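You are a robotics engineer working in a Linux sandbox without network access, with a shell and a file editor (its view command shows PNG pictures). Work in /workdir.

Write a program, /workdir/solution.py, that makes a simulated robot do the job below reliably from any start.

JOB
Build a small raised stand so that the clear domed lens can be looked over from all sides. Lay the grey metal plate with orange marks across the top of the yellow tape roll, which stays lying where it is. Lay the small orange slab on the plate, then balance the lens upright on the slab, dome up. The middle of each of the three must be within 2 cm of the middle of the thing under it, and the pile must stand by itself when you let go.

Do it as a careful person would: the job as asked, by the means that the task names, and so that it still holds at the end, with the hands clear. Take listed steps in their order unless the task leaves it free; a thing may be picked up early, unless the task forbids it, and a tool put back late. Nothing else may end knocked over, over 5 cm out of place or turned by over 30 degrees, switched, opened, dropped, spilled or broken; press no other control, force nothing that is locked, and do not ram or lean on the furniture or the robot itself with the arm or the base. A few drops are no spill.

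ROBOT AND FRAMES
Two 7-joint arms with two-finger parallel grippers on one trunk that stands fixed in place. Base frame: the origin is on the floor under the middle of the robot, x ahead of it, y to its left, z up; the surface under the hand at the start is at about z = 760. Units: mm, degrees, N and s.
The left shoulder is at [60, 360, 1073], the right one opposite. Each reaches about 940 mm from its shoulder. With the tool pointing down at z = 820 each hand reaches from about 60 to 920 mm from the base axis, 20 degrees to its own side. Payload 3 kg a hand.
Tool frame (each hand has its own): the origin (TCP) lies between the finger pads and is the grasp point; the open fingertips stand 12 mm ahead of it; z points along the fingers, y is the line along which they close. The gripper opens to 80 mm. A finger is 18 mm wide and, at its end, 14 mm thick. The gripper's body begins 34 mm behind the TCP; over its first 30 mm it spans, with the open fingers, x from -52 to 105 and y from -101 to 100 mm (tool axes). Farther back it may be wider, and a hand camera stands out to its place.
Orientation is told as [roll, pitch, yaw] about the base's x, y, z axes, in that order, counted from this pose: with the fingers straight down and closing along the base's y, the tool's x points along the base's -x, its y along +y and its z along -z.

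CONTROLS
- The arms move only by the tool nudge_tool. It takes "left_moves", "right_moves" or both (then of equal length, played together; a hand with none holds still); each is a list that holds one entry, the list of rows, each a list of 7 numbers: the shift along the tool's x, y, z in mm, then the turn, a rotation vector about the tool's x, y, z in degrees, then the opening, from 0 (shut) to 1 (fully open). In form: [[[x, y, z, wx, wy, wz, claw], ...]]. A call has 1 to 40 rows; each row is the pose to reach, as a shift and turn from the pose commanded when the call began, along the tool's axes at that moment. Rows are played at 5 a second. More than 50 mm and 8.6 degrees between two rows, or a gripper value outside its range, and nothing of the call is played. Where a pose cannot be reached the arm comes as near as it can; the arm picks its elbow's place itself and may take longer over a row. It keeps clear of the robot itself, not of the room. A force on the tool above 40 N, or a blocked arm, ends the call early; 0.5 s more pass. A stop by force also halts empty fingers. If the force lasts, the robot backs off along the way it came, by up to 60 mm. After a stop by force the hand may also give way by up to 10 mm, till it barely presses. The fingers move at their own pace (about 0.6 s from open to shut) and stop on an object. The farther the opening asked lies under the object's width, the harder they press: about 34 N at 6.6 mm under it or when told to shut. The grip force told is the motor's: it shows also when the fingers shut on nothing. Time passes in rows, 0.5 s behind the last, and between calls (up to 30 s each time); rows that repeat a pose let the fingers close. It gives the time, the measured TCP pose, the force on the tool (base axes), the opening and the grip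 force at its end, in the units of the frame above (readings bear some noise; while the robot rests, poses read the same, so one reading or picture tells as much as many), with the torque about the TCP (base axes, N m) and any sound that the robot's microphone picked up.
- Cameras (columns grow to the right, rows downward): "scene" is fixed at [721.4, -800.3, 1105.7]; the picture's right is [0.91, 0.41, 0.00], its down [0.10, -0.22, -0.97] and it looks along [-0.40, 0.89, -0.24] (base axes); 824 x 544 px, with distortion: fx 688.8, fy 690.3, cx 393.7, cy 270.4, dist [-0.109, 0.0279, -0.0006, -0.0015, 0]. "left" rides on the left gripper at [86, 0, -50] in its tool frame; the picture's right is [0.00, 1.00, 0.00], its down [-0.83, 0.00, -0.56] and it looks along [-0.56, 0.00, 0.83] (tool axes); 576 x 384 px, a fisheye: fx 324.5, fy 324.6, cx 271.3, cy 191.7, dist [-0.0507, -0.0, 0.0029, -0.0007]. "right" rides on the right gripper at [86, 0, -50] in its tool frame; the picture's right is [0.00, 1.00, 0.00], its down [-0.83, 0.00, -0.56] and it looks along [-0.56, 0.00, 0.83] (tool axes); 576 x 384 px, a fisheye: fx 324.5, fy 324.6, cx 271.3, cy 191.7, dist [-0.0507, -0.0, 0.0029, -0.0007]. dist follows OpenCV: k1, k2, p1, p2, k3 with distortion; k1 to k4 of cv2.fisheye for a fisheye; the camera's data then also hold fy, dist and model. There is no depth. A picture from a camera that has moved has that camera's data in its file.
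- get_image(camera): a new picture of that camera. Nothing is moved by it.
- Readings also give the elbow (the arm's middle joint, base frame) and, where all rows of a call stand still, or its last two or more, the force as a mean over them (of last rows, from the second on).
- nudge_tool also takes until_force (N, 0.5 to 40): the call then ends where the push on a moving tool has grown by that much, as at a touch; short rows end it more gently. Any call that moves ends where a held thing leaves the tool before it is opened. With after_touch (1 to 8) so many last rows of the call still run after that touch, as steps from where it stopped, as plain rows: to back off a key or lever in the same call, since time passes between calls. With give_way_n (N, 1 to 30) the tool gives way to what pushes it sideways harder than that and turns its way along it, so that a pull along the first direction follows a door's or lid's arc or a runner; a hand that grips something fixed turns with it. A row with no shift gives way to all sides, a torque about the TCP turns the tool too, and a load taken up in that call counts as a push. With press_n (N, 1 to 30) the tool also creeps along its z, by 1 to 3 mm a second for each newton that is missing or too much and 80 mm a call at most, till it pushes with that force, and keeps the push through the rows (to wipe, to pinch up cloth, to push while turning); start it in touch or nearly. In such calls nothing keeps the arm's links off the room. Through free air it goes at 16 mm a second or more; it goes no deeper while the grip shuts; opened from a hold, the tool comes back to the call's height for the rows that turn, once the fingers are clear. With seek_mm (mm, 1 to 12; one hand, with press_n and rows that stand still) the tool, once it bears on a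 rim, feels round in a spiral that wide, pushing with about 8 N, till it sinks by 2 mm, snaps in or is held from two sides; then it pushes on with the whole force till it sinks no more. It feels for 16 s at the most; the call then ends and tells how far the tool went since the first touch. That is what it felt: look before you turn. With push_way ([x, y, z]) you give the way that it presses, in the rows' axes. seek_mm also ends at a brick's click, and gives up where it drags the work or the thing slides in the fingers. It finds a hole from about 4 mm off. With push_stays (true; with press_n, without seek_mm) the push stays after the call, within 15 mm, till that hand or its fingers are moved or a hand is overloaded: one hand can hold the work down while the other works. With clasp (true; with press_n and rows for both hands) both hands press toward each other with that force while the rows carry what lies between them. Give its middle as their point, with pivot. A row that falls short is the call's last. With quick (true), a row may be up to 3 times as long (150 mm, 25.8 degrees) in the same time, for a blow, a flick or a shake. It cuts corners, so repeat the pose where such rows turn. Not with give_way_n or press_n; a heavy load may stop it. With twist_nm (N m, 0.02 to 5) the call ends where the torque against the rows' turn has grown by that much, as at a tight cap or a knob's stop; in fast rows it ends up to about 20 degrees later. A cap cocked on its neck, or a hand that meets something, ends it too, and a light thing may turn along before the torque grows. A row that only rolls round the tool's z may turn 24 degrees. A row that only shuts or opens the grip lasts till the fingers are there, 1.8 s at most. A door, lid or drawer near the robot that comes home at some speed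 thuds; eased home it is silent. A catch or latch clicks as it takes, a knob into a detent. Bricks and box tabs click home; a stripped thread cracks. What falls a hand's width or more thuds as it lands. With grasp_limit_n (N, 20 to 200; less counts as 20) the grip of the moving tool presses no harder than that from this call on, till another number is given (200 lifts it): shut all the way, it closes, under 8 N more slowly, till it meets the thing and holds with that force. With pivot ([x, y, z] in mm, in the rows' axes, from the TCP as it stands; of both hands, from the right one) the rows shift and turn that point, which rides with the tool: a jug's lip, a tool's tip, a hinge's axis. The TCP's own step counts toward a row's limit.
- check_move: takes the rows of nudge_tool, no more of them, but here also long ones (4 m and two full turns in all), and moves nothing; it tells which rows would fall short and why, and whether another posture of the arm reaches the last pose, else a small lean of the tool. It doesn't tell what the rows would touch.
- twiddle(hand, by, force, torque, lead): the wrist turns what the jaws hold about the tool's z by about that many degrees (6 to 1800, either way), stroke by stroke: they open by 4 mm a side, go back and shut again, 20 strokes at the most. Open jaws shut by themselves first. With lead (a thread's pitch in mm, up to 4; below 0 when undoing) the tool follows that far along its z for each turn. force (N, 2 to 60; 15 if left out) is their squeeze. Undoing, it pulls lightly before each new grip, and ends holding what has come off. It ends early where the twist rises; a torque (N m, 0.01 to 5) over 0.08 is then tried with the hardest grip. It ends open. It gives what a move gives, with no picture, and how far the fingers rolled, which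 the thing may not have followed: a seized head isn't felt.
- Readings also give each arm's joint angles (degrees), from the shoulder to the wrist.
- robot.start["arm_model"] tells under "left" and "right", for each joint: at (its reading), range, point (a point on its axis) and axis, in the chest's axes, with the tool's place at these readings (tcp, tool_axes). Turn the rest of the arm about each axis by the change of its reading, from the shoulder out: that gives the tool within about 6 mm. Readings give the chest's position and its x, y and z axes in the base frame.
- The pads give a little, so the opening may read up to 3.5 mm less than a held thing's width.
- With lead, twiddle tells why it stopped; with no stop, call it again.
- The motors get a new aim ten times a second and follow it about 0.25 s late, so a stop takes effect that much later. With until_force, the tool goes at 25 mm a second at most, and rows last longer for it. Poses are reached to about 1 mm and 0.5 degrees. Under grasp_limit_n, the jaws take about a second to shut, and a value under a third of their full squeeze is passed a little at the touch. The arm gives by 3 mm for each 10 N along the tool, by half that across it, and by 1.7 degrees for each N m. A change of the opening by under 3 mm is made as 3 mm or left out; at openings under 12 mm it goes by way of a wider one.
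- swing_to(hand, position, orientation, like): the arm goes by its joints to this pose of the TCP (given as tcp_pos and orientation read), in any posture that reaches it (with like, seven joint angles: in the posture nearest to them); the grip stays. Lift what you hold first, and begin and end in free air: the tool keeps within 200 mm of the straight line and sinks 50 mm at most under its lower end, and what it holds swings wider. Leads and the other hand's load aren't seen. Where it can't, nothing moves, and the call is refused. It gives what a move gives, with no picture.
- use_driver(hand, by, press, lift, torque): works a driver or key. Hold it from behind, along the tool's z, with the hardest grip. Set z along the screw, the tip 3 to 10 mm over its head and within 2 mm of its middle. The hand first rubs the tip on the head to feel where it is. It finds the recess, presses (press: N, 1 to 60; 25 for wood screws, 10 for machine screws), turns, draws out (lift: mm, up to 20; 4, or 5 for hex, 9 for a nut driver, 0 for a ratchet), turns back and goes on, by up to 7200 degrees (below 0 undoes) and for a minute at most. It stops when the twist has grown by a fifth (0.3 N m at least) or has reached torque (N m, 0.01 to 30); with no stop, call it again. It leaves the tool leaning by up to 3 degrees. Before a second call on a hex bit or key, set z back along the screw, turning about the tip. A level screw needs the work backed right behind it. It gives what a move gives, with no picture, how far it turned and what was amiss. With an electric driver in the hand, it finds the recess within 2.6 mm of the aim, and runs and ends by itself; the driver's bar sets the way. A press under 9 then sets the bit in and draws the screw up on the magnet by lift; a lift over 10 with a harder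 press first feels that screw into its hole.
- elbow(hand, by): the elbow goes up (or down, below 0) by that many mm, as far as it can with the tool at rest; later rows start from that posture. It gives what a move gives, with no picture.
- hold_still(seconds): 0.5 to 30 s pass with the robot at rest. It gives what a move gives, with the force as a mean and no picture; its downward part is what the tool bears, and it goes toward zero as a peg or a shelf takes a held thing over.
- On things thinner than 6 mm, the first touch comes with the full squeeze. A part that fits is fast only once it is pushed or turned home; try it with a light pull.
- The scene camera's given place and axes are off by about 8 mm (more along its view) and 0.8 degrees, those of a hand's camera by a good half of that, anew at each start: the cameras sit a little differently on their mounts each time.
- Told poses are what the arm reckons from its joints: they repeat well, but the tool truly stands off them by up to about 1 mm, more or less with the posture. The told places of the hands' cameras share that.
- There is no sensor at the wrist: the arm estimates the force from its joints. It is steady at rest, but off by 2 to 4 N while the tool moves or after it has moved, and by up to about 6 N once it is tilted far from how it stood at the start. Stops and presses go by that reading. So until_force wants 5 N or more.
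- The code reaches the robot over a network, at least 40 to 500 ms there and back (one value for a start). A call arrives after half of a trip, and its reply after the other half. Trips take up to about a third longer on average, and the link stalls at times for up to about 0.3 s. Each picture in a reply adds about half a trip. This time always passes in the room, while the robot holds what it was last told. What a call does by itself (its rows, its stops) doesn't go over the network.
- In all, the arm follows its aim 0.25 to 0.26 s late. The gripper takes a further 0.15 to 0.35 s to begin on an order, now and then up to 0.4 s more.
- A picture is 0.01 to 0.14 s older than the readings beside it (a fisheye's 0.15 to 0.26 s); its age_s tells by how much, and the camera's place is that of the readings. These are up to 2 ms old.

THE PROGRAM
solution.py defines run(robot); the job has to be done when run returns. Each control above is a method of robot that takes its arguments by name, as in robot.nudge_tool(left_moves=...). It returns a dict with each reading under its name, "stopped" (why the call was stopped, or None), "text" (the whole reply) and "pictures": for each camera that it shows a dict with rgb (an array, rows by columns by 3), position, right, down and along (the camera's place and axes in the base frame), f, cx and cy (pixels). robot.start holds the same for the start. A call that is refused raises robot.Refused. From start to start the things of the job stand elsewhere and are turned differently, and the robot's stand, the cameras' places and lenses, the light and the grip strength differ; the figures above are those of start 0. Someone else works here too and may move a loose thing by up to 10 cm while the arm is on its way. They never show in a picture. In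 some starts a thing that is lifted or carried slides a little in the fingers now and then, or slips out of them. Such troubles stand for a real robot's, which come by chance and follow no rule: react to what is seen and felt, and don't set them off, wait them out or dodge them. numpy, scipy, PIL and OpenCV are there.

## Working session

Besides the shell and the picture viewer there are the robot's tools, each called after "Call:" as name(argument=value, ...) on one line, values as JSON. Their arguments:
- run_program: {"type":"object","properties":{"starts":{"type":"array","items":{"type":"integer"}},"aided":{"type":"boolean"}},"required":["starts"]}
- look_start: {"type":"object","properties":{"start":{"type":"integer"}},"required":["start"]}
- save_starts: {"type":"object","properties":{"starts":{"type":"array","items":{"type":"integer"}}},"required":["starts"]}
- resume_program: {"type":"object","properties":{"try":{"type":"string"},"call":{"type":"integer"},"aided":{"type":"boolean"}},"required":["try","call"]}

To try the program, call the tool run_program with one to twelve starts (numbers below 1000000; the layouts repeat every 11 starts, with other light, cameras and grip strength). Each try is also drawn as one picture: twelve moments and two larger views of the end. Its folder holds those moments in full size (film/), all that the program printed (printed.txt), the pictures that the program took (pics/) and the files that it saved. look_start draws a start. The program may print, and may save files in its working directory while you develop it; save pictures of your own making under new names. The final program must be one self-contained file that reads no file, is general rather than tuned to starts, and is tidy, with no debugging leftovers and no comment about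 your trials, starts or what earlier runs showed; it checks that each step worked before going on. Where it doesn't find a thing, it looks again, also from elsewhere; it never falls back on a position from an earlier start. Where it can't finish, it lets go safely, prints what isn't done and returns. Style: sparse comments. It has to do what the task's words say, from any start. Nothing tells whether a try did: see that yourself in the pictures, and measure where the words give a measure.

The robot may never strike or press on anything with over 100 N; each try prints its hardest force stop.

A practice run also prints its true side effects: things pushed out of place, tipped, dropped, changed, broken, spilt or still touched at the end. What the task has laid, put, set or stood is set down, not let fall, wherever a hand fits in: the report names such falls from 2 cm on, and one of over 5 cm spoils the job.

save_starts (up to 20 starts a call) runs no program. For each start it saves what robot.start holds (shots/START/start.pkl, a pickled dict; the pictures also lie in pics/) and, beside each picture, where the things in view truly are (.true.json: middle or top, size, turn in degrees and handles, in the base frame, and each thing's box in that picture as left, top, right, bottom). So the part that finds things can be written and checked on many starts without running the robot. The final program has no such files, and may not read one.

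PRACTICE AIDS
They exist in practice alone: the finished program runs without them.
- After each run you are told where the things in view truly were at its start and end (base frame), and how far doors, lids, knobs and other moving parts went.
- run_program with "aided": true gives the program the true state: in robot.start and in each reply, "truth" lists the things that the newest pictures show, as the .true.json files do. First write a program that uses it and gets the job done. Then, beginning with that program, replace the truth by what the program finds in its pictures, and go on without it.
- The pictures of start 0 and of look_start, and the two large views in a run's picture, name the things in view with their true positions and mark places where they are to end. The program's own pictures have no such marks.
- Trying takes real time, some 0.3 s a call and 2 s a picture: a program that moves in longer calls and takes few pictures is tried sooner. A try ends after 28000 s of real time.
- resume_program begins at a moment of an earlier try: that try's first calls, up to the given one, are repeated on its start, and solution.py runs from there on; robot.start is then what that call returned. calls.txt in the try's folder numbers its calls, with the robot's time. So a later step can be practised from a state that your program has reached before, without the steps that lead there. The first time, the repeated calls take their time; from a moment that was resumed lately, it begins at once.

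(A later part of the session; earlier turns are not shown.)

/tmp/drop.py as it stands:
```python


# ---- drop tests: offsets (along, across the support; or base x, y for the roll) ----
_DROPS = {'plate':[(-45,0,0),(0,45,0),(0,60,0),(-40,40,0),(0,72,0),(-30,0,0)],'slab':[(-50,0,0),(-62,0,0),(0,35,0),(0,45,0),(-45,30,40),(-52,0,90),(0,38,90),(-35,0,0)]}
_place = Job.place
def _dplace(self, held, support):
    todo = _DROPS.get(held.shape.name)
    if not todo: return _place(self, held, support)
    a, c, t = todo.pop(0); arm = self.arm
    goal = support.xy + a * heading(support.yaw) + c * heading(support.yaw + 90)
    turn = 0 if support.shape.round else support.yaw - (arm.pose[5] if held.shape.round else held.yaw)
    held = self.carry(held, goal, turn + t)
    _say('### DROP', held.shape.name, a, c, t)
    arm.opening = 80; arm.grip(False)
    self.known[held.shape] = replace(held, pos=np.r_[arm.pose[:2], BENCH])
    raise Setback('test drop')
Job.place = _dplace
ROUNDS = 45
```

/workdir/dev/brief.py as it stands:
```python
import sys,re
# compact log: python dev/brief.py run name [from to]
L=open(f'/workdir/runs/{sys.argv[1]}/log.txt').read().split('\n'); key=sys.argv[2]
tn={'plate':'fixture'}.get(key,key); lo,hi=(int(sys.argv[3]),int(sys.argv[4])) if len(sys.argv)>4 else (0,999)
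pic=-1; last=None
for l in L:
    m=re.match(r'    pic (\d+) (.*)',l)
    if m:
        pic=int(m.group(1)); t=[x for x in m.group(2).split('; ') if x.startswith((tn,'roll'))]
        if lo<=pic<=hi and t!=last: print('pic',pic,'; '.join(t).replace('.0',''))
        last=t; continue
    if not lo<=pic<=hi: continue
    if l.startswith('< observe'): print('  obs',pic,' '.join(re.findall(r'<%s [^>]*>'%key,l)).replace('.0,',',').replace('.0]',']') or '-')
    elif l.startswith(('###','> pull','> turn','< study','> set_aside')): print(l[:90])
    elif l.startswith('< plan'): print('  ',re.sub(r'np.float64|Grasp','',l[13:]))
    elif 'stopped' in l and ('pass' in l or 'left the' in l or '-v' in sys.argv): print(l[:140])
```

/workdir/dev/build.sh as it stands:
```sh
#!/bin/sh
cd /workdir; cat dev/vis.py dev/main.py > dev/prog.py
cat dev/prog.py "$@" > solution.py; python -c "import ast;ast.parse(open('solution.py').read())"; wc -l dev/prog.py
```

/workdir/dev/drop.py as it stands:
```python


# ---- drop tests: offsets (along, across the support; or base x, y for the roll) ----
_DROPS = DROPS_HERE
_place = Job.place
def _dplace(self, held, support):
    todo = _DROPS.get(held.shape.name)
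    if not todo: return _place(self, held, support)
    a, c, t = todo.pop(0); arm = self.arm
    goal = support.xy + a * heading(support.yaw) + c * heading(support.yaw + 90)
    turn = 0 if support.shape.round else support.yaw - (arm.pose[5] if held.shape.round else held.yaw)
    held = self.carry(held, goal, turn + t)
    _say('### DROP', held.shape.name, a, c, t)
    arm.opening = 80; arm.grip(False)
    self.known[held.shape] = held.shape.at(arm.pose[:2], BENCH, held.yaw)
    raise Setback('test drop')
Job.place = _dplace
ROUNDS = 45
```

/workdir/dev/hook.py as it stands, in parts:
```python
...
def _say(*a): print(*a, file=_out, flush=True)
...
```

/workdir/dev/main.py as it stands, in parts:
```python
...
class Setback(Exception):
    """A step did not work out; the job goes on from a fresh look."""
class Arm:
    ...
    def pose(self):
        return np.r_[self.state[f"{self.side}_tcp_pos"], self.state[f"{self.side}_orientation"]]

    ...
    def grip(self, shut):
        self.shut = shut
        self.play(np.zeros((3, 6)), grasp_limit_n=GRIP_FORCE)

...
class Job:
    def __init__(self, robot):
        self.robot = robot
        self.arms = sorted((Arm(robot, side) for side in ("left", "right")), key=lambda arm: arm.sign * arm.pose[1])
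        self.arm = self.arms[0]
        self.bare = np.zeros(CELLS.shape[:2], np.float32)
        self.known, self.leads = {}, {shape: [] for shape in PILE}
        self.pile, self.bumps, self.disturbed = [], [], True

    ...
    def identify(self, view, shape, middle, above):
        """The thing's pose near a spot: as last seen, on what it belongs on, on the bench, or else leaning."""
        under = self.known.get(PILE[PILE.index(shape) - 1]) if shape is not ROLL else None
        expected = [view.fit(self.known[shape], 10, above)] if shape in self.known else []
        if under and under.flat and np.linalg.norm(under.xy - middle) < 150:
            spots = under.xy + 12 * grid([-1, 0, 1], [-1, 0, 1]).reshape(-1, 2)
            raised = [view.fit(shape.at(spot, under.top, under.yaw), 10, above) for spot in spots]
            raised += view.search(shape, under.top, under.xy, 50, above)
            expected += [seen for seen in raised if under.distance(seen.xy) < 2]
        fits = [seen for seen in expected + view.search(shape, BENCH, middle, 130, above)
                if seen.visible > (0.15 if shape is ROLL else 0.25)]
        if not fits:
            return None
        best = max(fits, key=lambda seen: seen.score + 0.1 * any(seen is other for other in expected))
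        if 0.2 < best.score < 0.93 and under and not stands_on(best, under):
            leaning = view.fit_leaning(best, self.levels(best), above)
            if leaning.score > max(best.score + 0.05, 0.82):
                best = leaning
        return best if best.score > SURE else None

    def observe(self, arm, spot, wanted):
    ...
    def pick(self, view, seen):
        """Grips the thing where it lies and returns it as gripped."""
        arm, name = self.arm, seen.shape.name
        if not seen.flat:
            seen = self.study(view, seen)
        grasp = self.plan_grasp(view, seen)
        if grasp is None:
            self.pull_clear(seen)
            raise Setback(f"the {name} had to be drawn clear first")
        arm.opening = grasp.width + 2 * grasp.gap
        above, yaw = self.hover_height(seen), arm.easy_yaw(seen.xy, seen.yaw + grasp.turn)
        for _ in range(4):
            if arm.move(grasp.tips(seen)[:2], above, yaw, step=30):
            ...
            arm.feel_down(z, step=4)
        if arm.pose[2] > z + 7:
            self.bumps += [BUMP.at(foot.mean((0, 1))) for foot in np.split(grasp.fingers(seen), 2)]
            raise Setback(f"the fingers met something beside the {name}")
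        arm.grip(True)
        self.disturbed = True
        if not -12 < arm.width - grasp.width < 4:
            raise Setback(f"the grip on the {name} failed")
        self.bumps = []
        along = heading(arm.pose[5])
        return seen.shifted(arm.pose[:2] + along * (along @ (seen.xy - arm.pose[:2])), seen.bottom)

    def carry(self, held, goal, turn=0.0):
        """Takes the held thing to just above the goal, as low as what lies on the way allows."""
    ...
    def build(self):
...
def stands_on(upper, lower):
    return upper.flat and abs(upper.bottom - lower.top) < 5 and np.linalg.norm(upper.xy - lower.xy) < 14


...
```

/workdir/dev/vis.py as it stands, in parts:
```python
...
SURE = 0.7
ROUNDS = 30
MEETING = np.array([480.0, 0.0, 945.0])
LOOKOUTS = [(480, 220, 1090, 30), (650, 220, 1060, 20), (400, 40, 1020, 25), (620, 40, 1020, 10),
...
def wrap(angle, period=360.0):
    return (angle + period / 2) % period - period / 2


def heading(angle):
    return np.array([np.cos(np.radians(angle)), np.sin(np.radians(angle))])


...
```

```bash
cd /workdir && python dev/brief.py 016_start35 lens 5 99; grep -A22 "> turn_over" runs/016_start35/log.txt | cut -c1-190 | head -30
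```

```text
  obs 6 <lens [685, 30.9, 781.2] y95 l144d46 s1.00 v1.00>
  obs 7 <lens [687.9, 32.2, 781.2] y95 l144d46 s0.95 v1.00>
< study <lens [687.7, 31.9, 780.0] y-2 l135d45 s0.99 v1.00>
   (turn=50, width=42, gap=10, slide=0, height=-3)
> set_aside [<lens [686.7, 31.1, 780.0] y-2 l135d45 s1.00 v1.00>, [687.7, 32.1]]
pic 10 roll [667, -43, 767] y107 t0; lens [714, 128, 770] y-115 t164
  obs 10 <lens [711.7, 125.9, 781.2] y-81 l161d48 s0.99 v1.00>
  obs 11 <lens [709.8, 128.1, 781] y-98 l165d39 s1.00 v1.00>
< study <lens [711.0, 127.6, 779.9] y-5 l167d38 s0.98 v1.00>
   (turn=40, width=42, gap=10, slide=0, height=-3)
> set_aside [<lens [710.5, 125.7, 779.9] y-5 l167d38 s0.97 v1.00>, [710.8, 126.0]]
> turn_over [<lens [479.6, -0.5, 804.5] y-5 l167d38 s0.97 v1.00>]
pic 14 roll [667, -43, 767] y107 t0; lens [613, 80, 770] y84 t0
  obs 14 <lens [609.8, 84.5, 760] y-0 l0d0 s0.99 v1.00>
  obs 15 <lens [612, 81, 760] y-0 l0d0 s0.99 v1.00>
   (turn=20, width=42, gap=10, slide=0, height=-3)
pic 17 roll [667, -43, 767] y107 t0; lens [658, -42, 825] y65 t0
pic 18 roll [667, -43, 767] y107 t0; lens [659, -43, 812] y65 t0
  obs 18 <lens [657.1, -41.9, 802] y-1 l0d0 s0.99 v1.00>
> turn_over [<lens [479.6, -0.5, 804.5] y-5 l167d38 s0.97 v1.00>]
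    t192.9 l [479.3, 0.1, 944.0, 0.0, 0.0, 34.9] w40.7 F[0.7, 0.2, -0.2] 
    t197.4 l [480.5, 5.3, 945.5, -72.2, 55.9, 6.9] w40.7 F[-3.7, 2.4, 1.6] 
    t199.2 l [479.5, 7.3, 945.1, -90.5, 69.8, -0.4] w40.7 F[-3.7, 2.0, 1.0] 
    t202.6 r [479.9, -90.1, 946.0, 90.3, -19.8, -0.2] w61.6 F[-2.6, 1.8, 2.7] 
    t205.9 r [480.0, 0.6, 944.9, 89.9, -20.1, 0.0] w61.6 F[-1.7, 0.7, 0.8] 
    t207.5 r [479.8, -0.6, 944.4, 89.8, -20.1, -0.1] w39.6 F[0.0, 1.0, 0.6] 
    t209.5 l [480.1, 7.1, 945.5, -90.4, 69.7, -0.4] w69.7 F[-4.2, 2.6, 2.5] 
    t211.2 l [478.8, 150.5, 944.5, -90.1, 70.2, 0.1] w69.7 F[-4.1, 0.5, 1.4] 
    t212.2 l [479.4, 150.5, 1000.4, -89.9, 70.3, 0.3] w69.7 F[-3.7, 2.3, -0.4] 
    t216.8 l [358.2, 483.2, 1075.4, -4.3, 3.4, -0.2] w69.7 F[0.7, -1.1, -0.9] 
    t217.6 l [349.4, 499.6, 1081.0, -0.1, -0.1, 0.0] w69.7 F[0.5, -1.1, -0.9] 
    t221.7 r [479.4, 0.1, 945.4, -0.1, 0.1, 22.6] w39.4 F[-0.8, 0.2, 0.8] 
< turn_over <lens [479.4, 0.1, 933.4] y0 l0d0 s0.00 v0.00>
> carry [<lens [479.4, 0.1, 933.4] y0 l0d0 s0.00 v0.00>, [615.0, 80.0]]
    t224.6 r [479.9, 0.5, 795.4, 0.3, 0.0, 22.6] w39.4 F[-0.7, 0.0, 1.6] 
    t226.9 r [614.6, 80.3, 796.5, 0.0, 0.0, 22.6] w39.4 F[-0.9, 0.3, -0.1] 
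< carry <lens [614.6, 80.3, 784.5] y-0 l0d0 s0.00 v0.00>
> let_go []
    t231.4 r [614.4, 80.4, 772.7, 0.0, 0.0, 22.6] w39.4 F[-0.3, -0.8, 0.2] 
    t231.4 r [614.4, 80.4, 772.7, 0.0, 0.0, 22.6] w39.4 F[-0.3, -0.8, 0.2] stopped in row 14 (right hand): the force on the tool change
    t233.0 r [614.4, 80.5, 772.7, 0.0, 0.1, 22.6] w50.4 F[-0.3, -0.7, 0.1] 
    t234.5 r [614.0, 80.5, 890.1, 0.0, 0.0, 22.6] w50.4 F[-0.2, 0.9, 0.6] 
```

View /workdir/runs/016_start35/film.png

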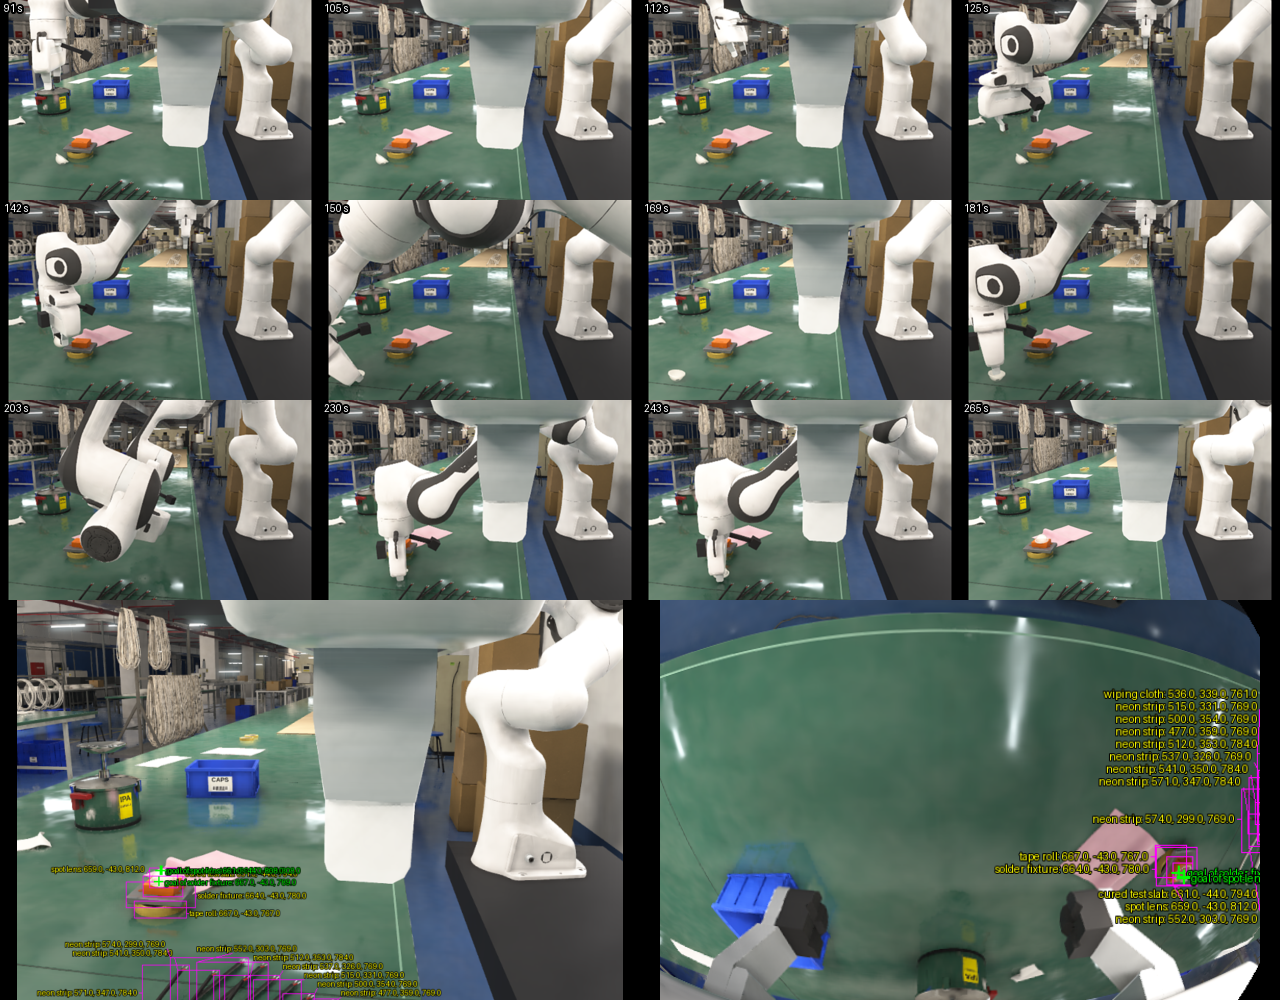

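Call:
resume_program(try="011_start36", call=70, aided=true)

```text
start 36: the program ran to its end; ended at 227 s after 65 calls; force stops 0; side effects: none; picture: runs/017_start36/film.png
truly, at the start (base frame, mm): solder fixture middle [327.0, -170.0, 766.0], turned 180.0 degrees; tape roll middle [500.0, -112.0, 767.0], turned 75.0 degrees; cured test slab middle [419.0, 12.0, 768.0], turned 125.0 degrees; spot lens middle [258.0, -45.0, 770.0], turned 16.0 degrees; wiping cloth middle [594.0, -191.0, 763.0], its own corners [[591.0, -76.0, 761.0], [486.0, -236.0, 761.0], [604.0, -305.0, 761.0], [697.0, -157.0, 761.0]], 95% lying open; wiping cloth middle [486.0, 339.0, 761.0], its own corners [[461.0, 470.0, 761.0], [363.0, 299.0, 761.0], [508.0, 213.0, 761.0], [606.0, 384.0, 761.0]], 100% lying open; plunger can dish middle [936.0, -476.0, 942.0], slid to -0.0 (shut 0.0, open 14.0); neon offcut middle [661.0, 277.0, 763.0]; neon strip middle [502.0, 303.0, 769.0], turned -112.0 degrees; neon strip middle [524.0, 299.0, 769.0], turned -111.0 degrees; plunger can middle [936.0, -466.0, 825.0], turned 180.0 degrees; neon strip middle [487.0, 326.0, 769.0], turned -113.0 degrees; neon strip middle [465.0, 331.0, 769.0], turned -115.0 degrees; neon strip middle [521.0, 347.0, 784.0], turned -94.0 degrees; neon strip middle [491.0, 350.0, 784.0], turned -97.0 degrees; neon strip middle [462.0, 353.0, 784.0], turned -99.0 degrees
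truly, at the end (base frame, mm): solder fixture middle [498.0, -112.0, 780.0], turned -180.0 degrees; tape roll middle [500.0, -112.0, 767.0], turned 75.0 degrees; cured test slab middle [499.0, -111.0, 794.0], turned -179.0 degrees; spot lens middle [499.0, -111.0, 812.0], turned -46.0 degrees; neon strip middle [462.0, 353.0, 784.0], turned -99.0 degrees; neon strip middle [427.0, 359.0, 769.0], turned -117.0 degrees; neon strip middle [491.0, 350.0, 784.0], turned -97.0 degrees; neon strip middle [450.0, 354.0, 769.0], turned -116.0 degrees; neon strip middle [521.0, 347.0, 784.0], turned -94.0 degrees; neon strip middle [465.0, 331.0, 769.0], turned -115.0 degrees; neon strip middle [487.0, 326.0, 769.0], turned -113.0 degrees; neon strip middle [502.0, 303.0, 769.0], turned -112.0 degrees; wiping cloth middle [486.0, 339.0, 761.0], its own corners [[461.0, 470.0, 761.0], [363.0, 299.0, 761.0], [508.0, 213.0, 761.0], [606.0, 384.0, 761.0]], 100% lying open; neon strip middle [524.0, 299.0, 769.0], turned -111.0 degrees
truly, parts that move: plunger can dish slides from 0 (shut) to 14 (open) mm: -0 at the start, -0 to -0 on the way, -0 at the end
The plate lies on the tape roll, 3 mm from its middle.
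The slab lies on the plate, 0 mm from its middle.
The lens lies on the slab, 1 mm from its middle.
```

```bash
cd /workdir && python dev/brief.py 017_start36 lens 5 99; grep -A12 "> turn_over" runs/017_start36/log.txt | cut -c1-190 | head -30
```

```text
  obs 6 <lens [398.4, -112.7, 780.9] y-17 l167d-8 s1.00 v0.86>
  obs 7 <lens [397.5, -111.5, 780.9] y-17 l167d-8 s0.99 v1.00>
< study <lens [398.0, -111.2, 780.0] y2 l164d-3 s0.97 v1.00>
   (turn=170, width=42, gap=10, slide=0, height=-3)
> set_aside [<lens [397.6, -112.6, 780.0] y2 l164d-3 s0.97 v1.00>, [398.2, -112.6]]
> turn_over [<lens [479.5, 0.2, 804.6] y2 l164d-3 s0.97 v1.00>]
pic 10 roll [500, -112, 767] y75 t0; lens [378, -19, 770] y-18 t0
  obs 10 <lens [376.1, -17.9, 760] y0 l0d0 s1.00 v0.56>
  obs 11 <lens [376.9, -17.8, 760] y-0 l0d0 s0.98 v1.00>
   (turn=30, width=42, gap=10, slide=0, height=-3)
pic 13 roll [500, -112, 767] y75 t0; lens [496, -111, 825] y-46 t0
pic 14 roll [500, -112, 767] y75 t0; lens [499, -111, 812] y-46 t0
  obs 14 <lens [498.2, -109.6, 802] y1 l0d0 s0.98 v1.00>
> turn_over [<lens [479.5, 0.2, 804.6] y2 l164d-3 s0.97 v1.00>]
    t150.5 l [479.2, 0.3, 945.7, 0.1, -0.2, -7.6] w39.8 F[-0.7, -0.2, -1.1] 
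    t155.2 l [479.7, 7.7, 944.9, -86.0, 66.7, -0.8] w39.8 F[1.4, -3.2, -0.8] 
    t156.1 l [480.5, 7.3, 945.0, -89.6, 69.9, 0.3] w39.8 F[2.1, -3.0, -0.5] 
    t159.6 r [480.4, -90.0, 944.2, 90.0, -20.0, -0.2] w61.6 F[-0.4, -2.9, 0.2] 
    t163.0 r [478.5, -1.1, 944.7, 90.0, -20.0, 0.0] w61.6 F[1.1, -2.6, -1.7] 
    t165.8 r [478.9, -1.0, 944.3, 89.8, -20.0, 0.0] w38.2 F[0.8, -1.4, -0.4] 
    t167.5 l [480.4, 7.3, 944.6, -89.5, 69.9, 0.8] w69.8 F[0.6, -4.4, 0.1] 
    t169.4 l [479.9, 149.2, 944.9, -90.5, 69.9, -0.5] w69.8 F[1.4, -2.9, 0.3] 
    t170.5 l [480.2, 149.5, 999.6, -90.3, 69.9, -0.3] w69.8 F[0.6, -2.7, -1.1] 
    t175.2 l [358.2, 483.1, 1076.9, -4.4, 3.3, -0.4] w69.8 F[-0.7, -1.5, -0.4] 
    t176.1 l [349.5, 500.2, 1079.8, 0.1, 0.4, 0.2] w69.8 F[-1.0, -1.6, 0.0] 
    t180.2 r [479.0, -1.5, 944.6, -0.1, -0.1, 22.7] w38.2 F[-1.0, -0.5, 0.0] 
```

```bash
cd /workdir && python - <<'EOF'
s=open('dev/main.py').read()
def rep(a,b,n=1):
    global s
    assert s.count(a)>=1,a
    s=s.replace(a,b)
rep("self.pile, self.bumps, self.disturbed = [], [], True","self.pile, self.bumps, self.misses, self.disturbed = [], [], [], True")
rep("        self.bumps = []\n","        self.bumps, self.misses = [], []\n")
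rep('''        arm, name = self.arm, seen.shape.name
''','''        arm, name = self.arm, seen.shape.name
        self.misses.append(seen)
''')
rep('''        return best if best.score > SURE else None
''','''        failures = sum(miss.shape is shape and np.linalg.norm(miss.xy - best.xy) < 5 for miss in self.misses)
        return best if best.score > SURE and failures < 4 else None
''')
rep("lower.xy) < 14","lower.xy) < 12")
open('dev/main.py','w').write(s)
s=open('dev/vis.py').read()
rep('0.0, 945.0','0.0, 960.0')
open('dev/vis.py','w').write(s)
EOF
cat > dev/rdrop.py <<'EOF'


# ---- random drops in the critical zone ----
_COUNT = dict(COUNTS_HERE); _ZONE = {'plate': (30, 75), 'slab': (28, 58), 'lens': (16, 55)}; _RNG = []
_place = Job.place
def _dplace(self, held, support):
    n = held.shape.name
    if not _RNG: _RNG.append(np.random.default_rng(int(self.robot.start['pictures']['left']['rgb'].sum())))
    if not _COUNT.get(n): return _place(self, held, support)
    _COUNT[n] -= 1; rng = _RNG[0]; arm = self.arm
    r, a = rng.uniform(*_ZONE[n]), np.degrees(np.arctan2(*(held.xy - support.xy)[::-1])) + rng.uniform(-50, 50)
    turn = 0 if support.shape.round else support.yaw - (arm.pose[5] if held.shape.round else held.yaw)
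    held = self.carry(held, support.xy + r * heading(a), turn + rng.uniform(-8, 8))
    _say('### DROP', n, round(r), round(wrap(a - support.yaw)))
    arm.opening = 80; arm.grip(False)
    raise Setback('test drop')
Job.place = _dplace
ROUNDS = 40
EOF
cat > dev/mkr.sh <<'EOF'
#!/bin/sh
cd /workdir; sed "s/COUNTS_HERE/$1/" dev/rdrop.py > /tmp/drop.py; dev/build.sh dev/hook.py /tmp/drop.py
EOF
chmod +x dev/mkr.sh; dev/mkr.sh "plate=1,slab=2,lens=2"
```

```text
904 dev/prog.py
```

Call:
run_program(starts=[52,54,51,50], aided=true)

```text
start 52: the program ran to its end; ended at 402 s after 240 calls; force stops 1, the hardest at 40 N; side effects: test slab tipped; lens tipped; picture: runs/018_start52/film.png
truly, at the start (base frame, mm): solder fixture middle [307.0, 86.0, 766.0], turned 180.0 degrees; tape roll middle [445.0, 13.0, 767.0], turned -76.0 degrees; cured test slab middle [424.0, 128.0, 768.0], turned 40.0 degrees; spot lens middle [305.0, -6.0, 770.0], turned 177.0 degrees; wiping cloth middle [594.0, -91.0, 763.0], its own corners [[591.0, 24.0, 761.0], [486.0, -136.0, 761.0], [604.0, -205.0, 761.0], [697.0, -57.0, 761.0]], 95% lying open; wiping cloth middle [486.0, 439.0, 761.0], its own corners [[461.0, 570.0, 761.0], [363.0, 399.0, 761.0], [508.0, 313.0, 761.0], [606.0, 484.0, 761.0]], 100% lying open; neon strip middle [502.0, 403.0, 769.0], turned -112.0 degrees; neon strip middle [524.0, 399.0, 769.0], turned -111.0 degrees; neon strip middle [465.0, 431.0, 769.0], turned -115.0 degrees; neon strip middle [487.0, 426.0, 769.0], turned -113.0 degrees; neon strip middle [491.0, 450.0, 784.0], turned -97.0 degrees; neon strip middle [462.0, 453.0, 784.0], turned -99.0 degrees; neon strip middle [521.0, 447.0, 784.0], turned -94.0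 degrees; neon offcut middle [661.0, 377.0, 763.0]; neon strip middle [450.0, 454.0, 769.0], turned -116.0 degrees; neon strip middle [427.0, 459.0, 769.0], turned -117.0 degrees
truly, at the end (base frame, mm): solder fixture middle [447.0, 12.0, 780.0], turned 177.0 degrees; tape roll middle [448.0, 12.0, 767.0], turned -75.0 degrees; cured test slab middle [447.0, 12.0, 794.0], turned -3.0 degrees; spot lens middle [440.0, -33.0, 783.0], turned 61.0 degrees; neon strip middle [462.0, 453.0, 784.0], turned -99.0 degrees; neon strip middle [427.0, 459.0, 769.0], turned -117.0 degrees; neon strip middle [492.0, 450.0, 784.0], turned -97.0 degrees; neon strip middle [450.0, 454.0, 769.0], turned -116.0 degrees; neon strip middle [465.0, 431.0, 769.0], turned -115.0 degrees; neon strip middle [521.0, 448.0, 784.0], turned -94.0 degrees; wiping cloth middle [486.0, 439.0, 761.0], its own corners [[461.0, 570.0, 761.0], [363.0, 399.0, 761.0], [508.0, 313.0, 761.0], [606.0, 484.0, 761.0]], 100% lying open; neon strip middle [487.0, 426.0, 769.0], turned -113.0 degrees; neon strip middle [503.0, 404.0, 769.0], turned -112.0 degrees; neon strip middle [524.0, 399.0, 769.0], turned -111.0 degrees
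truly, parts that move: plunger can dish slides from 0 (shut) to 14 (open) mm: -0 at the start, -0 to -0 on the way, -0 at the end
Looking again: test drop.
Looking again: test drop.
Looking again: test drop.
Looking again: test drop.
Looking again: test drop.
Giving up: the tape roll was not found.
The plate lies on the tape roll, 1 mm from its middle.
The slab lies on the plate, 1 mm from its middle.
Not done: the lens is not in place on the slab.

start 54: the program ran to its end; ended at 225 s after 115 calls; force stops 0; side effects: none; picture: runs/018_start54/film.png
truly, at the start (base frame, mm): solder fixture middle [333.0, -127.0, 766.0], turned 180.0 degrees; tape roll middle [569.0, -25.0, 767.0], turned -79.0 degrees; cured test slab middle [564.0, 95.0, 768.0], turned 6.0 degrees; spot lens middle [362.0, 34.0, 770.0], turned 177.0 degrees; wiping cloth middle [536.0, 389.0, 761.0], its own corners [[511.0, 520.0, 761.0], [413.0, 349.0, 761.0], [558.0, 263.0, 761.0], [656.0, 434.0, 761.0]], 100% lying open; neon offcut middle [711.0, 327.0, 763.0]; neon strip middle [574.0, 349.0, 769.0], turned -111.0 degrees; neon strip middle [552.0, 353.0, 769.0], turned -112.0 degrees; wiping cloth middle [644.0, -141.0, 763.0], its own corners [[641.0, -26.0, 761.0], [536.0, -186.0, 761.0], [654.0, -255.0, 761.0], [747.0, -107.0, 761.0]], 95% lying open; neon strip middle [571.0, 397.0, 784.0], turned -94.0 degrees; neon strip middle [537.0, 376.0, 769.0], turned -113.0 degrees; neon strip middle [541.0, 400.0, 784.0], turned -97.0 degrees; neon strip middle [515.0, 381.0, 769.0], turned -115.0 degrees; neon offcut middle [721.0, 406.0, 766.0]; neon strip middle [512.0, 403.0, 784.0], turned -99.0 degrees; neon strip middle [500.0, 404.0, 769.0],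 turned -116.0 degrees
truly, at the end (base frame, mm): solder fixture middle [575.0, -29.0, 780.0], turned 177.0 degrees; tape roll middle [578.0, -29.0, 767.0], turned -79.0 degrees; cured test slab middle [553.0, 25.0, 775.0], turned 3.0 degrees; spot lens middle [362.0, 34.0, 770.0], turned 177.0 degrees; neon strip middle [512.0, 403.0, 784.0], turned -99.0 degrees; neon strip middle [477.0, 409.0, 769.0], turned -117.0 degrees; neon strip middle [541.0, 400.0, 784.0], turned -97.0 degrees; neon strip middle [500.0, 404.0, 769.0], turned -116.0 degrees; neon strip middle [515.0, 381.0, 769.0], turned -115.0 degrees; neon strip middle [571.0, 397.0, 784.0], turned -94.0 degrees; neon strip middle [537.0, 376.0, 769.0], turned -113.0 degrees; wiping cloth middle [536.0, 389.0, 761.0], its own corners [[511.0, 520.0, 761.0], [413.0, 349.0, 761.0], [558.0, 263.0, 761.0], [656.0, 434.0, 761.0]], 100% lying open; neon strip middle [552.0, 353.0, 769.0], turned -112.0 degrees; neon strip middle [574.0, 349.0, 769.0], turned -111.0 degrees
truly, parts that move: plunger can dish slides from 0 (shut) to 14 (open) mm: -0 at the start, -0 to -0 on the way, -0 at the end
Looking again: test drop.
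Looking again: the plate is no longer under the hand.
Looking again: test drop.
Giving up: the tape roll was not found.
The plate lies on the tape roll, 3 mm from its middle.
Not done: the slab is not in place on the plate.
Not done: the lens is not in place on the slab.

start 51: the program ran to its end; ended at 369 s after 238 calls; force stops 1, the hardest at 40 N; side effects: test slab tipped; picture: runs/018_start51/film.png
truly, at the start (base frame, mm): solder fixture middle [314.0, -82.0, 766.0], turned 180.0 degrees; tape roll middle [562.0, -223.0, 768.0], turned -110.0 degrees; cured test slab middle [369.0, 16.0, 768.0], turned -156.0 degrees; spot lens middle [300.0, 303.0, 770.0], turned 76.0 degrees; wiping cloth middle [536.0, 389.0, 761.0], its own corners [[511.0, 520.0, 761.0], [413.0, 349.0, 761.0], [558.0, 263.0, 761.0], [656.0, 434.0, 761.0]], 100% lying open; neon strip middle [552.0, 353.0, 769.0], turned -112.0 degrees; neon strip middle [574.0, 349.0, 769.0], turned -111.0 degrees; neon strip middle [537.0, 376.0, 769.0], turned -113.0 degrees; neon strip middle [515.0, 381.0, 769.0], turned -115.0 degrees; neon strip middle [541.0, 400.0, 784.0], turned -97.0 degrees; neon strip middle [512.0, 403.0, 784.0], turned -99.0 degrees; neon strip middle [571.0, 397.0, 784.0], turned -94.0 degrees; neon offcut middle [711.0, 327.0, 763.0]; neon strip middle [500.0, 404.0, 769.0], turned -116.0 degrees; neon strip middle [477.0, 409.0, 769.0], turned -117.0 degrees; wiping cloth middle [644.0, -141.0, 763.0], its own corners [[641.0, -26.0, 761.0], [537.0, -187.0, 761.0], [653.0, -256.0, 761.0], [747.0, -107.0, 761.0]], 95% lying open
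truly, at the end (base frame, mm): solder fixture middle [561.0, -234.0, 781.0], turned -173.0 degrees; tape roll middle [564.0, -232.0, 768.0], turned -108.0 degrees; cured test slab middle [560.0, -236.0, 795.0], turned 6.0 degrees; spot lens middle [560.0, -237.0, 813.0], turned 57.0 degrees; neon strip middle [512.0, 403.0, 784.0], turned -99.0 degrees; neon strip middle [477.0, 409.0, 769.0], turned -117.0 degrees; neon strip middle [541.0, 400.0, 784.0], turned -97.0 degrees; neon strip middle [500.0, 404.0, 769.0], turned -116.0 degrees; neon strip middle [515.0, 381.0, 769.0], turned -115.0 degrees; neon strip middle [571.0, 397.0, 784.0], turned -94.0 degrees; neon strip middle [537.0, 376.0, 769.0], turned -113.0 degrees; wiping cloth middle [536.0, 389.0, 761.0], its own corners [[511.0, 520.0, 761.0], [413.0, 349.0, 761.0], [558.0, 263.0, 761.0], [656.0, 434.0, 761.0]], 100% lying open; neon strip middle [552.0, 353.0, 769.0], turned -112.0 degrees; neon strip middle [574.0, 349.0, 769.0], turned -111.0 degrees
Looking again: test drop.
Looking again: the plate had to be drawn clear first.
Looking again: test drop.
Looking again: test drop.
Looking again: the lens is no longer under the hand.
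Looking again: test drop.
Looking again: test drop.
The plate lies on the tape roll, 3 mm from its middle.
The slab lies on the plate, 3 mm from its middle.
The lens lies on the slab, 1 mm from its middle.

start 50: the program ran to its end; ended at 641 s after 410 calls; force stops 0; side effects: none; picture: runs/018_start50/film.png
truly, at the start (base frame, mm): solder fixture middle [299.0, -114.0, 766.0], turned -180.0 degrees; tape roll middle [412.0, -196.0, 767.0], turned 57.0 degrees; cured test slab middle [390.0, -106.0, 768.0], turned -180.0 degrees; spot lens middle [288.0, 64.0, 770.0], turned 80.0 degrees; wiping cloth middle [594.0, -191.0, 763.0], its own corners [[591.0, -75.0, 761.0], [486.0, -236.0, 761.0], [604.0, -305.0, 761.0], [697.0, -157.0, 761.0]], 95% lying open; wiping cloth middle [486.0, 339.0, 761.0], its own corners [[460.0, 470.0, 761.0], [362.0, 299.0, 761.0], [508.0, 214.0, 761.0], [606.0, 384.0, 761.0]], 100% lying open; plunger can dish middle [936.0, -476.0, 942.0], slid to -0.0 (shut 0.0, open 14.0); neon strip middle [502.0, 303.0, 769.0], turned -112.0 degrees; neon offcut middle [661.0, 278.0, 763.0]; neon strip middle [524.0, 299.0, 769.0], turned -111.0 degrees
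truly, at the end (base frame, mm): solder fixture middle [409.0, -196.0, 780.0], turned -178.0 degrees; tape roll middle [412.0, -196.0, 767.0], turned 56.0 degrees; cured test slab middle [411.0, -196.0, 794.0], turned -178.0 degrees; spot lens middle [378.0, -111.0, 770.0], turned 4.0 degrees; neon strip middle [462.0, 354.0, 784.0], turned -99.0 degrees; neon strip middle [427.0, 359.0, 769.0], turned -117.0 degrees; neon strip middle [491.0, 350.0, 784.0], turned -97.0 degrees; neon strip middle [450.0, 354.0, 769.0], turned -116.0 degrees; neon strip middle [521.0, 347.0, 784.0], turned -94.0 degrees; neon strip middle [464.0, 331.0, 769.0], turned -115.0 degrees; neon strip middle [487.0, 326.0, 769.0], turned -113.0 degrees; neon strip middle [502.0, 303.0, 769.0], turned -112.0 degrees; wiping cloth middle [486.0, 339.0, 761.0], its own corners [[460.0, 470.0, 761.0], [362.0, 299.0, 761.0], [508.0, 214.0, 761.0], [606.0, 384.0, 761.0]], 100% lying open; neon strip middle [524.0, 299.0, 769.0], turned -111.0 degrees
truly, parts that move: plunger can dish slides from 0 (shut) to 14 (open) mm: -0 at the start, -0 to -0 on the way, -0 at the end
Looking again: carrying the plate ended early: stopped in row 1 (right hand): the held thing left the tool; the commanded pose is now the measured one.
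Looking again: test drop.
Looking again: test drop.
Looking again: test drop.
Looking again: carrying the lens ended early: the arm fell short.
Looking again: the hand did not get over the lens.
Looking again: carrying the lens ended early: the arm fell short.
Looking again: the hand did not get over the lens.
Looking again: the hand did not get over the lens.
Looking again: the hand did not get over the lens.
Looking again: the hand did not get over the lens.
Looking again: the hand did not get over the lens.
Looking again: the hand did not get over the lens.
Looking again: the hand did not get over the lens.
Looking again: the hand did not get over the lens.
Looking again: the hand did not get over the lens.
Giving up: the lens was not found.
The plate lies on the tape roll, 3 mm from its middle.
The slab lies on the plate, 2 mm from its middle.
Not done: the lens is not in place on the slab.
```

```bash
cd /workdir; echo == 50; grep -n "lens" runs/018_start50/log.txt | grep -E "DROP|> carry|> pick|> set_aside" | cut -c1-150 | head -12; L=$(grep -n "> carry \[<lens" runs/018_start50/log.txt | head -1 | cut -d: -f1); sed -n "$((L-12)),$((L+32))p" runs/018_start50/log.txt | cut -c1-170 | sed 's/fixture.*lens/lens/'
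```

```text
== 50
153:> pick [view, <lens [287.0, 64.7, 760.0] y-0 l0d0 s0.99 v1.00>]
163:> carry [<lens [287.7, 65.8, 760.0] y-0 l0d0 s0.97 v1.00>, [412.5, -172.6], -39.86353818922829]
167:### DROP lens 23 80
179:> pick [view, <lens [383.8, -111.8, 780.4] y-151 l140d-167 s0.82 v1.00>]
193:> set_aside [<lens [384.0, -111.9, 779.5] y-16 l138d-167 s0.92 v1.00>, [382.7, -112.2]]
194:> carry [<lens [384.0, -111.9, 779.5] y-16 l138d-167 s0.92 v1.00>, [375.0, -20.0]]
210:> pick [view, <lens [369.0, -13.9, 781.1] y-45 l168d-121 s1.00 v1.00>]
224:> set_aside [<lens [368.7, -14.7, 780.6] y-10 l168d-115 s0.88 v1.00>, [368.5, -15.1]]
225:> carry [<lens [368.7, -14.7, 780.6] y-10 l168d-115 s0.88 v1.00>, [480.0, 0.0]]
243:> carry [<lens [479.9, 0.5, 947.9] y0 l0d0 s0.00 v0.00>, [370.0, -15.0]]
260:> pick [view, <lens [368.9, -11.3, 760.0] y0 l0d0 s0.98 v1.00>]
270:> carry [<lens [370.0, -10.5, 760.0] y0 l0d0 s0.98 v1.00>, [384.3, -160.3], 45.754465171002614]
    pic 22 lens [288.0, 64.0, 770.0] y80 t0
< observe [view, {<lens [287.0, 64.7, 760.0] y-0 l0d0 s0.99 v1.00>}]
> pick [view, <lens [287.0, 64.7, 760.0] y-0 l0d0 s0.99 v1.00>]
> plan_grasp [view, <lens [287.0, 64.7, 760.0] y-0 l0d0 s0.99 v1.00>]
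< plan_grasp Grasp(turn=40, width=42, gap=10, slide=0, height=-3)
    t114.3 r [286.5, 64.9, 807.2, 0.1, 0.1, 40.1] w61.9 F[-1.8, -1.3, 0.5] 
    pic 23 lens [288.0, 64.0, 770.0] y80 t0
    t115.4 r [288.3, 65.7, 805.4, 0.1, 0.1, 40.1] w61.9 F[-1.2, -1.2, 0.6] 
    t117.2 r [288.1, 66.0, 777.7, 0.1, 0.1, 40.1] w61.9 F[-0.8, -1.1, 0.8] 
    t119.2 r [288.1, 66.0, 772.5, 0.0, 0.1, 40.1] w61.9 F[-1.7, -1.0, 0.7] stopped in row 7 (right hand): the force on the tool changed
    t121.4 r [288.1, 66.1, 772.5, 0.1, 0.1, 40.1] w39.9 F[-1.7, -0.9, 0.7] 
< pick <lens [287.7, 65.8, 760.0] y-0 l0d0 s0.97 v1.00>
> carry [<lens [287.7, 65.8, 760.0] y-0 l0d0 s0.97 v1.00>, [412.5, -172.6], -39.86353818922829]
    t122.5 r [287.9, 65.4, 796.2, 0.1, 0.1, 40.1] w39.9 F[-2.4, 0.6, -0.1] 
    t125.5 r [412.1, -172.6, 827.5, -0.1, -0.3, 0.1] w39.5 F[-1.8, 0.9, -0.7] 
< carry <lens [411.6, -172.6, 815.0] y-40 l0d0 s0.97 v1.00>
### DROP lens 23 80
    t127.3 r [412.3, -172.6, 827.5, -0.1, -0.4, 0.1] w79.4 F[-1.6, 0.7, -0.7] 
> let_go []
    t128.5 r [413.0, -172.9, 890.6, -0.1, -0.4, 0.1] w79.4 F[-1.8, 1.5, 0.0] 
> observe [right, [411.2, -195.5], tape roll]
    t129.6 r [411.2, -194.8, 889.9, 0.1, 0.2, 10.2] w79.4 F[-2.5, 1.1, -0.1] 
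    pic 24 lens [379.0, -114.0, 772.0] y131 t134
< observe [view, {<lens [384.0, -112.5, 780.4] y-151 l140d-167 s0.96 v1.00>, <slab [409.0, -195.3, 786.0] y2 l0d0 s0.99 v1.00>, <plate [408.1, -195.7, 774.0] y2 l0d0 s0.9
> observe [right, [382.7, -112.8], lens]
    t132.7 r [382.6, -113.7, 889.8, -0.2, -0.1, 19.6] w79.4 F[-0.6, -0.4, 0.5] 
    pic 25 lens [379.0, -114.0, 772.0] y131 t134
< observe [view, {<lens [383.8, -111.8, 780.4] y-151 l140d-167 s0.82 v1.00>, <slab [408.9, -194.8, 786.0] y0 l0d0 s0.97 v1.00>, <plate [408.4, -195.8, 774.0] y2 l0d0 s0.9
> pick [view, <lens [383.8, -111.8, 780.4] y-151 l140d-167 s0.82 v1.00>]
> study [view, <lens [383.8, -111.8, 780.4] y-151 l140d-167 s0.82 v1.00>]
    t136.7 r [382.3, -113.7, 889.7, -0.1, 0.2, -50.3] w79.4 F[-2.1, -0.9, 0.2] 
    pic 26 lens [379.0, -114.0, 772.0] y131 t134
< study <lens [384.8, -110.6, 779.5] y-16 l138d-167 s0.87 v1.00>
> plan_grasp [view, <lens [384.8, -110.6, 779.5] y-16 l138d-167 s0.87 v1.00>]
< plan_grasp Grasp(turn=30, width=42, gap=6, slide=0, height=-3)
    t139.7 r [383.8, -110.7, 828.9, 0.0, 0.0, 14.1] w53.5 F[-1.0, -0.3, 0.4] 
    pic 27 lens [379.0, -114.0, 772.0] y131 t134
    t141.5 r [383.4, -111.8, 825.3, 0.0, 0.0, 14.1] w53.5 F[-1.7, 0.3, 0.0] 
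    t143.5 r [383.2, -111.8, 794.4, 0.0, 0.0, 14.1] w53.5 F[-1.9, -0.6, 0.6] 
    t145.6 r [383.4, -111.9, 784.6, 0.0, 0.0, 14.1] w53.5 F[-1.8, -0.5, 0.0] 
    t147.2 r [383.5, -112.0, 784.7, 0.0, 0.0, 14.1] w40.2 F[-1.7, -0.6, 0.0] 
< pick <lens [384.0, -111.9, 779.5] y-16 l138d-167 s0.92 v1.00>
> set_aside [<lens [384.0, -111.9, 779.5] y-16 l138d-167 s0.92 v1.00>, [382.7, -112.2]]
> carry [<lens [384.0, -111.9, 779.5] y-16 l138d-167 s0.92 v1.00>, [375.0, -20.0]]
    t148.5 r [383.3, -111.9, 822.9, 0.0, 0.0, 14.1] w40.2 F[-1.6, -0.7, -1.3] 
```

```bash
cd /workdir && echo == 51; python dev/brief.py 018_start51 slab 12 40 | cut -c1-150; grep -B6 -A3 "above\|40 N\|pass" runs/018_start51/log.txt | cut -c1-190 | head -30
```

```text
== 51
pic 14 roll [563, -229, 768] y-107 t1; slab [369, 16, 768] y-156 t0
  obs 14 -
  obs 15 <slab [367.9, 14.5, 760] y25 l0d0 s0.97 v1.00>
   (turn=0, width=36, gap=10, slide=(0.0), height=3)
### DROP slab 39 156
pic 17 roll [563, -229, 768] y-107 t1; slab [525, -219, 795] y-165 t1
  obs 17 <slab [524.1, -220.2, 786] y15 l0d0 s0.99 v1.00>
  obs 18 <slab [522.9, -220.4, 786] y15 l0d0 s0.98 v1.00>
   (turn=0, width=36, gap=10, slide=(0.0), height=3)
### DROP slab 44 -176
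pic 20 roll [563, -230, 768] y-107 t2; slab [461, -243, 768] y3 t180
  obs 20 -
  obs 21 <slab [460, -244.1, 760] y3 l0d0 s0.99 v0.76>
  obs 22 <slab [458.2, -243.8, 760] y3 l0d0 s0.98 v1.00>
   (turn=0, width=36, gap=10, slide=(0.0), height=3)
pic 24 roll [563, -230, 768] y-107 t2; slab [561, -230, 809] y8 t179
pic 25 roll [564, -229, 768] y-107 t1; slab [560, -232, 795] y7 t179
  obs 25 <slab [558.9, -231.5, 786] y7 l0d0 s0.99 v1.00>
  obs 26 -
   (turn=10, width=42, gap=10, slide=0, height=-3)
  obs 28 -
  obs 29 -
   (turn=170, width=42, gap=10, slide=0, height=-3)
    t153.0 l [368.4, 376.3, 772.2, 0.0, -0.1, -10.3] w62.0 F[0.6, 0.5, 1.6] stopped in row 7 (left hand): the force on the tool passed i
### DROP lens 28 87
pic 31 roll [564, -229, 768] y-108 t1; slab [561, -233, 795] y6 t179
  obs 31 <slab [560.6, -233, 786] y6 l0d0 s0.99 v1.00>
  obs 32 <slab [559.2, -233.7, 786] y5 l0d0 s0.98 v1.00>
  obs 33 -
  obs 35 -
  obs 36 <slab [560.4, -232.5, 786] y5 l0d0 s0.98 v1.00>
< study <lens [566.7, -112.4, 779.1] y-17 l135d-110 s0.80 v1.00>
   (turn=90, width=42, gap=10, slide=0, height=-3)
> set_aside [<lens [568.5, -115.3, 779.1] y-17 l135d-110 s0.94 v1.00>, [568.0, -116.7]]
  obs 39 <slab [559.8, -233.2, 786] y6 l0d0 s0.99 v1.00>
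  obs 40 <slab [558.9, -232.2, 786] y1 l0d0 s0.92 v0.50>
> plan_grasp [view, <lens [368.6, 375.7, 760.0] y0 l0d0 s0.93 v1.00>]
< plan_grasp Grasp(turn=170, width=42, gap=10, slide=0, height=-3)
    t148.5 l [368.8, 375.9, 808.5, -0.1, -0.1, -10.3] w62.0 F[1.6, 1.9, 1.6] 
    pic 30 fixture [561.0, -230.0, 781.0] y-172 t1; roll [564.0, -229.0, 768.0] y-107 t1; slab [560.0, -232.0, 795.0] y7 t179; lens [367.0, 376.0, 770.0] y77 t0
    t149.4 l [367.7, 375.9, 804.7, 0.0, -0.1, -10.2] w62.0 F[1.3, 2.1, 1.4] 
    t151.2 l [368.0, 376.0, 778.0, 0.0, -0.1, -10.3] w62.0 F[1.1, 1.6, 1.5] 
    t153.0 l [368.4, 376.3, 772.2, 0.0, -0.1, -10.3] w62.0 F[0.6, 0.5, 1.6] stopped in row 7 (left hand): the force on the tool passed i
    t154.9 l [368.4, 376.4, 772.2, 0.0, -0.1, -10.3] w40.6 F[0.7, 0.6, 1.5] 
< pick <lens [367.1, 376.6, 760.0] y0 l0d0 s0.99 v1.00>
> carry [<lens [367.1, 376.6, 760.0] y0 l0d0 s0.99 v1.00>, [556.8, -203.3], 19.768123415451047]
```

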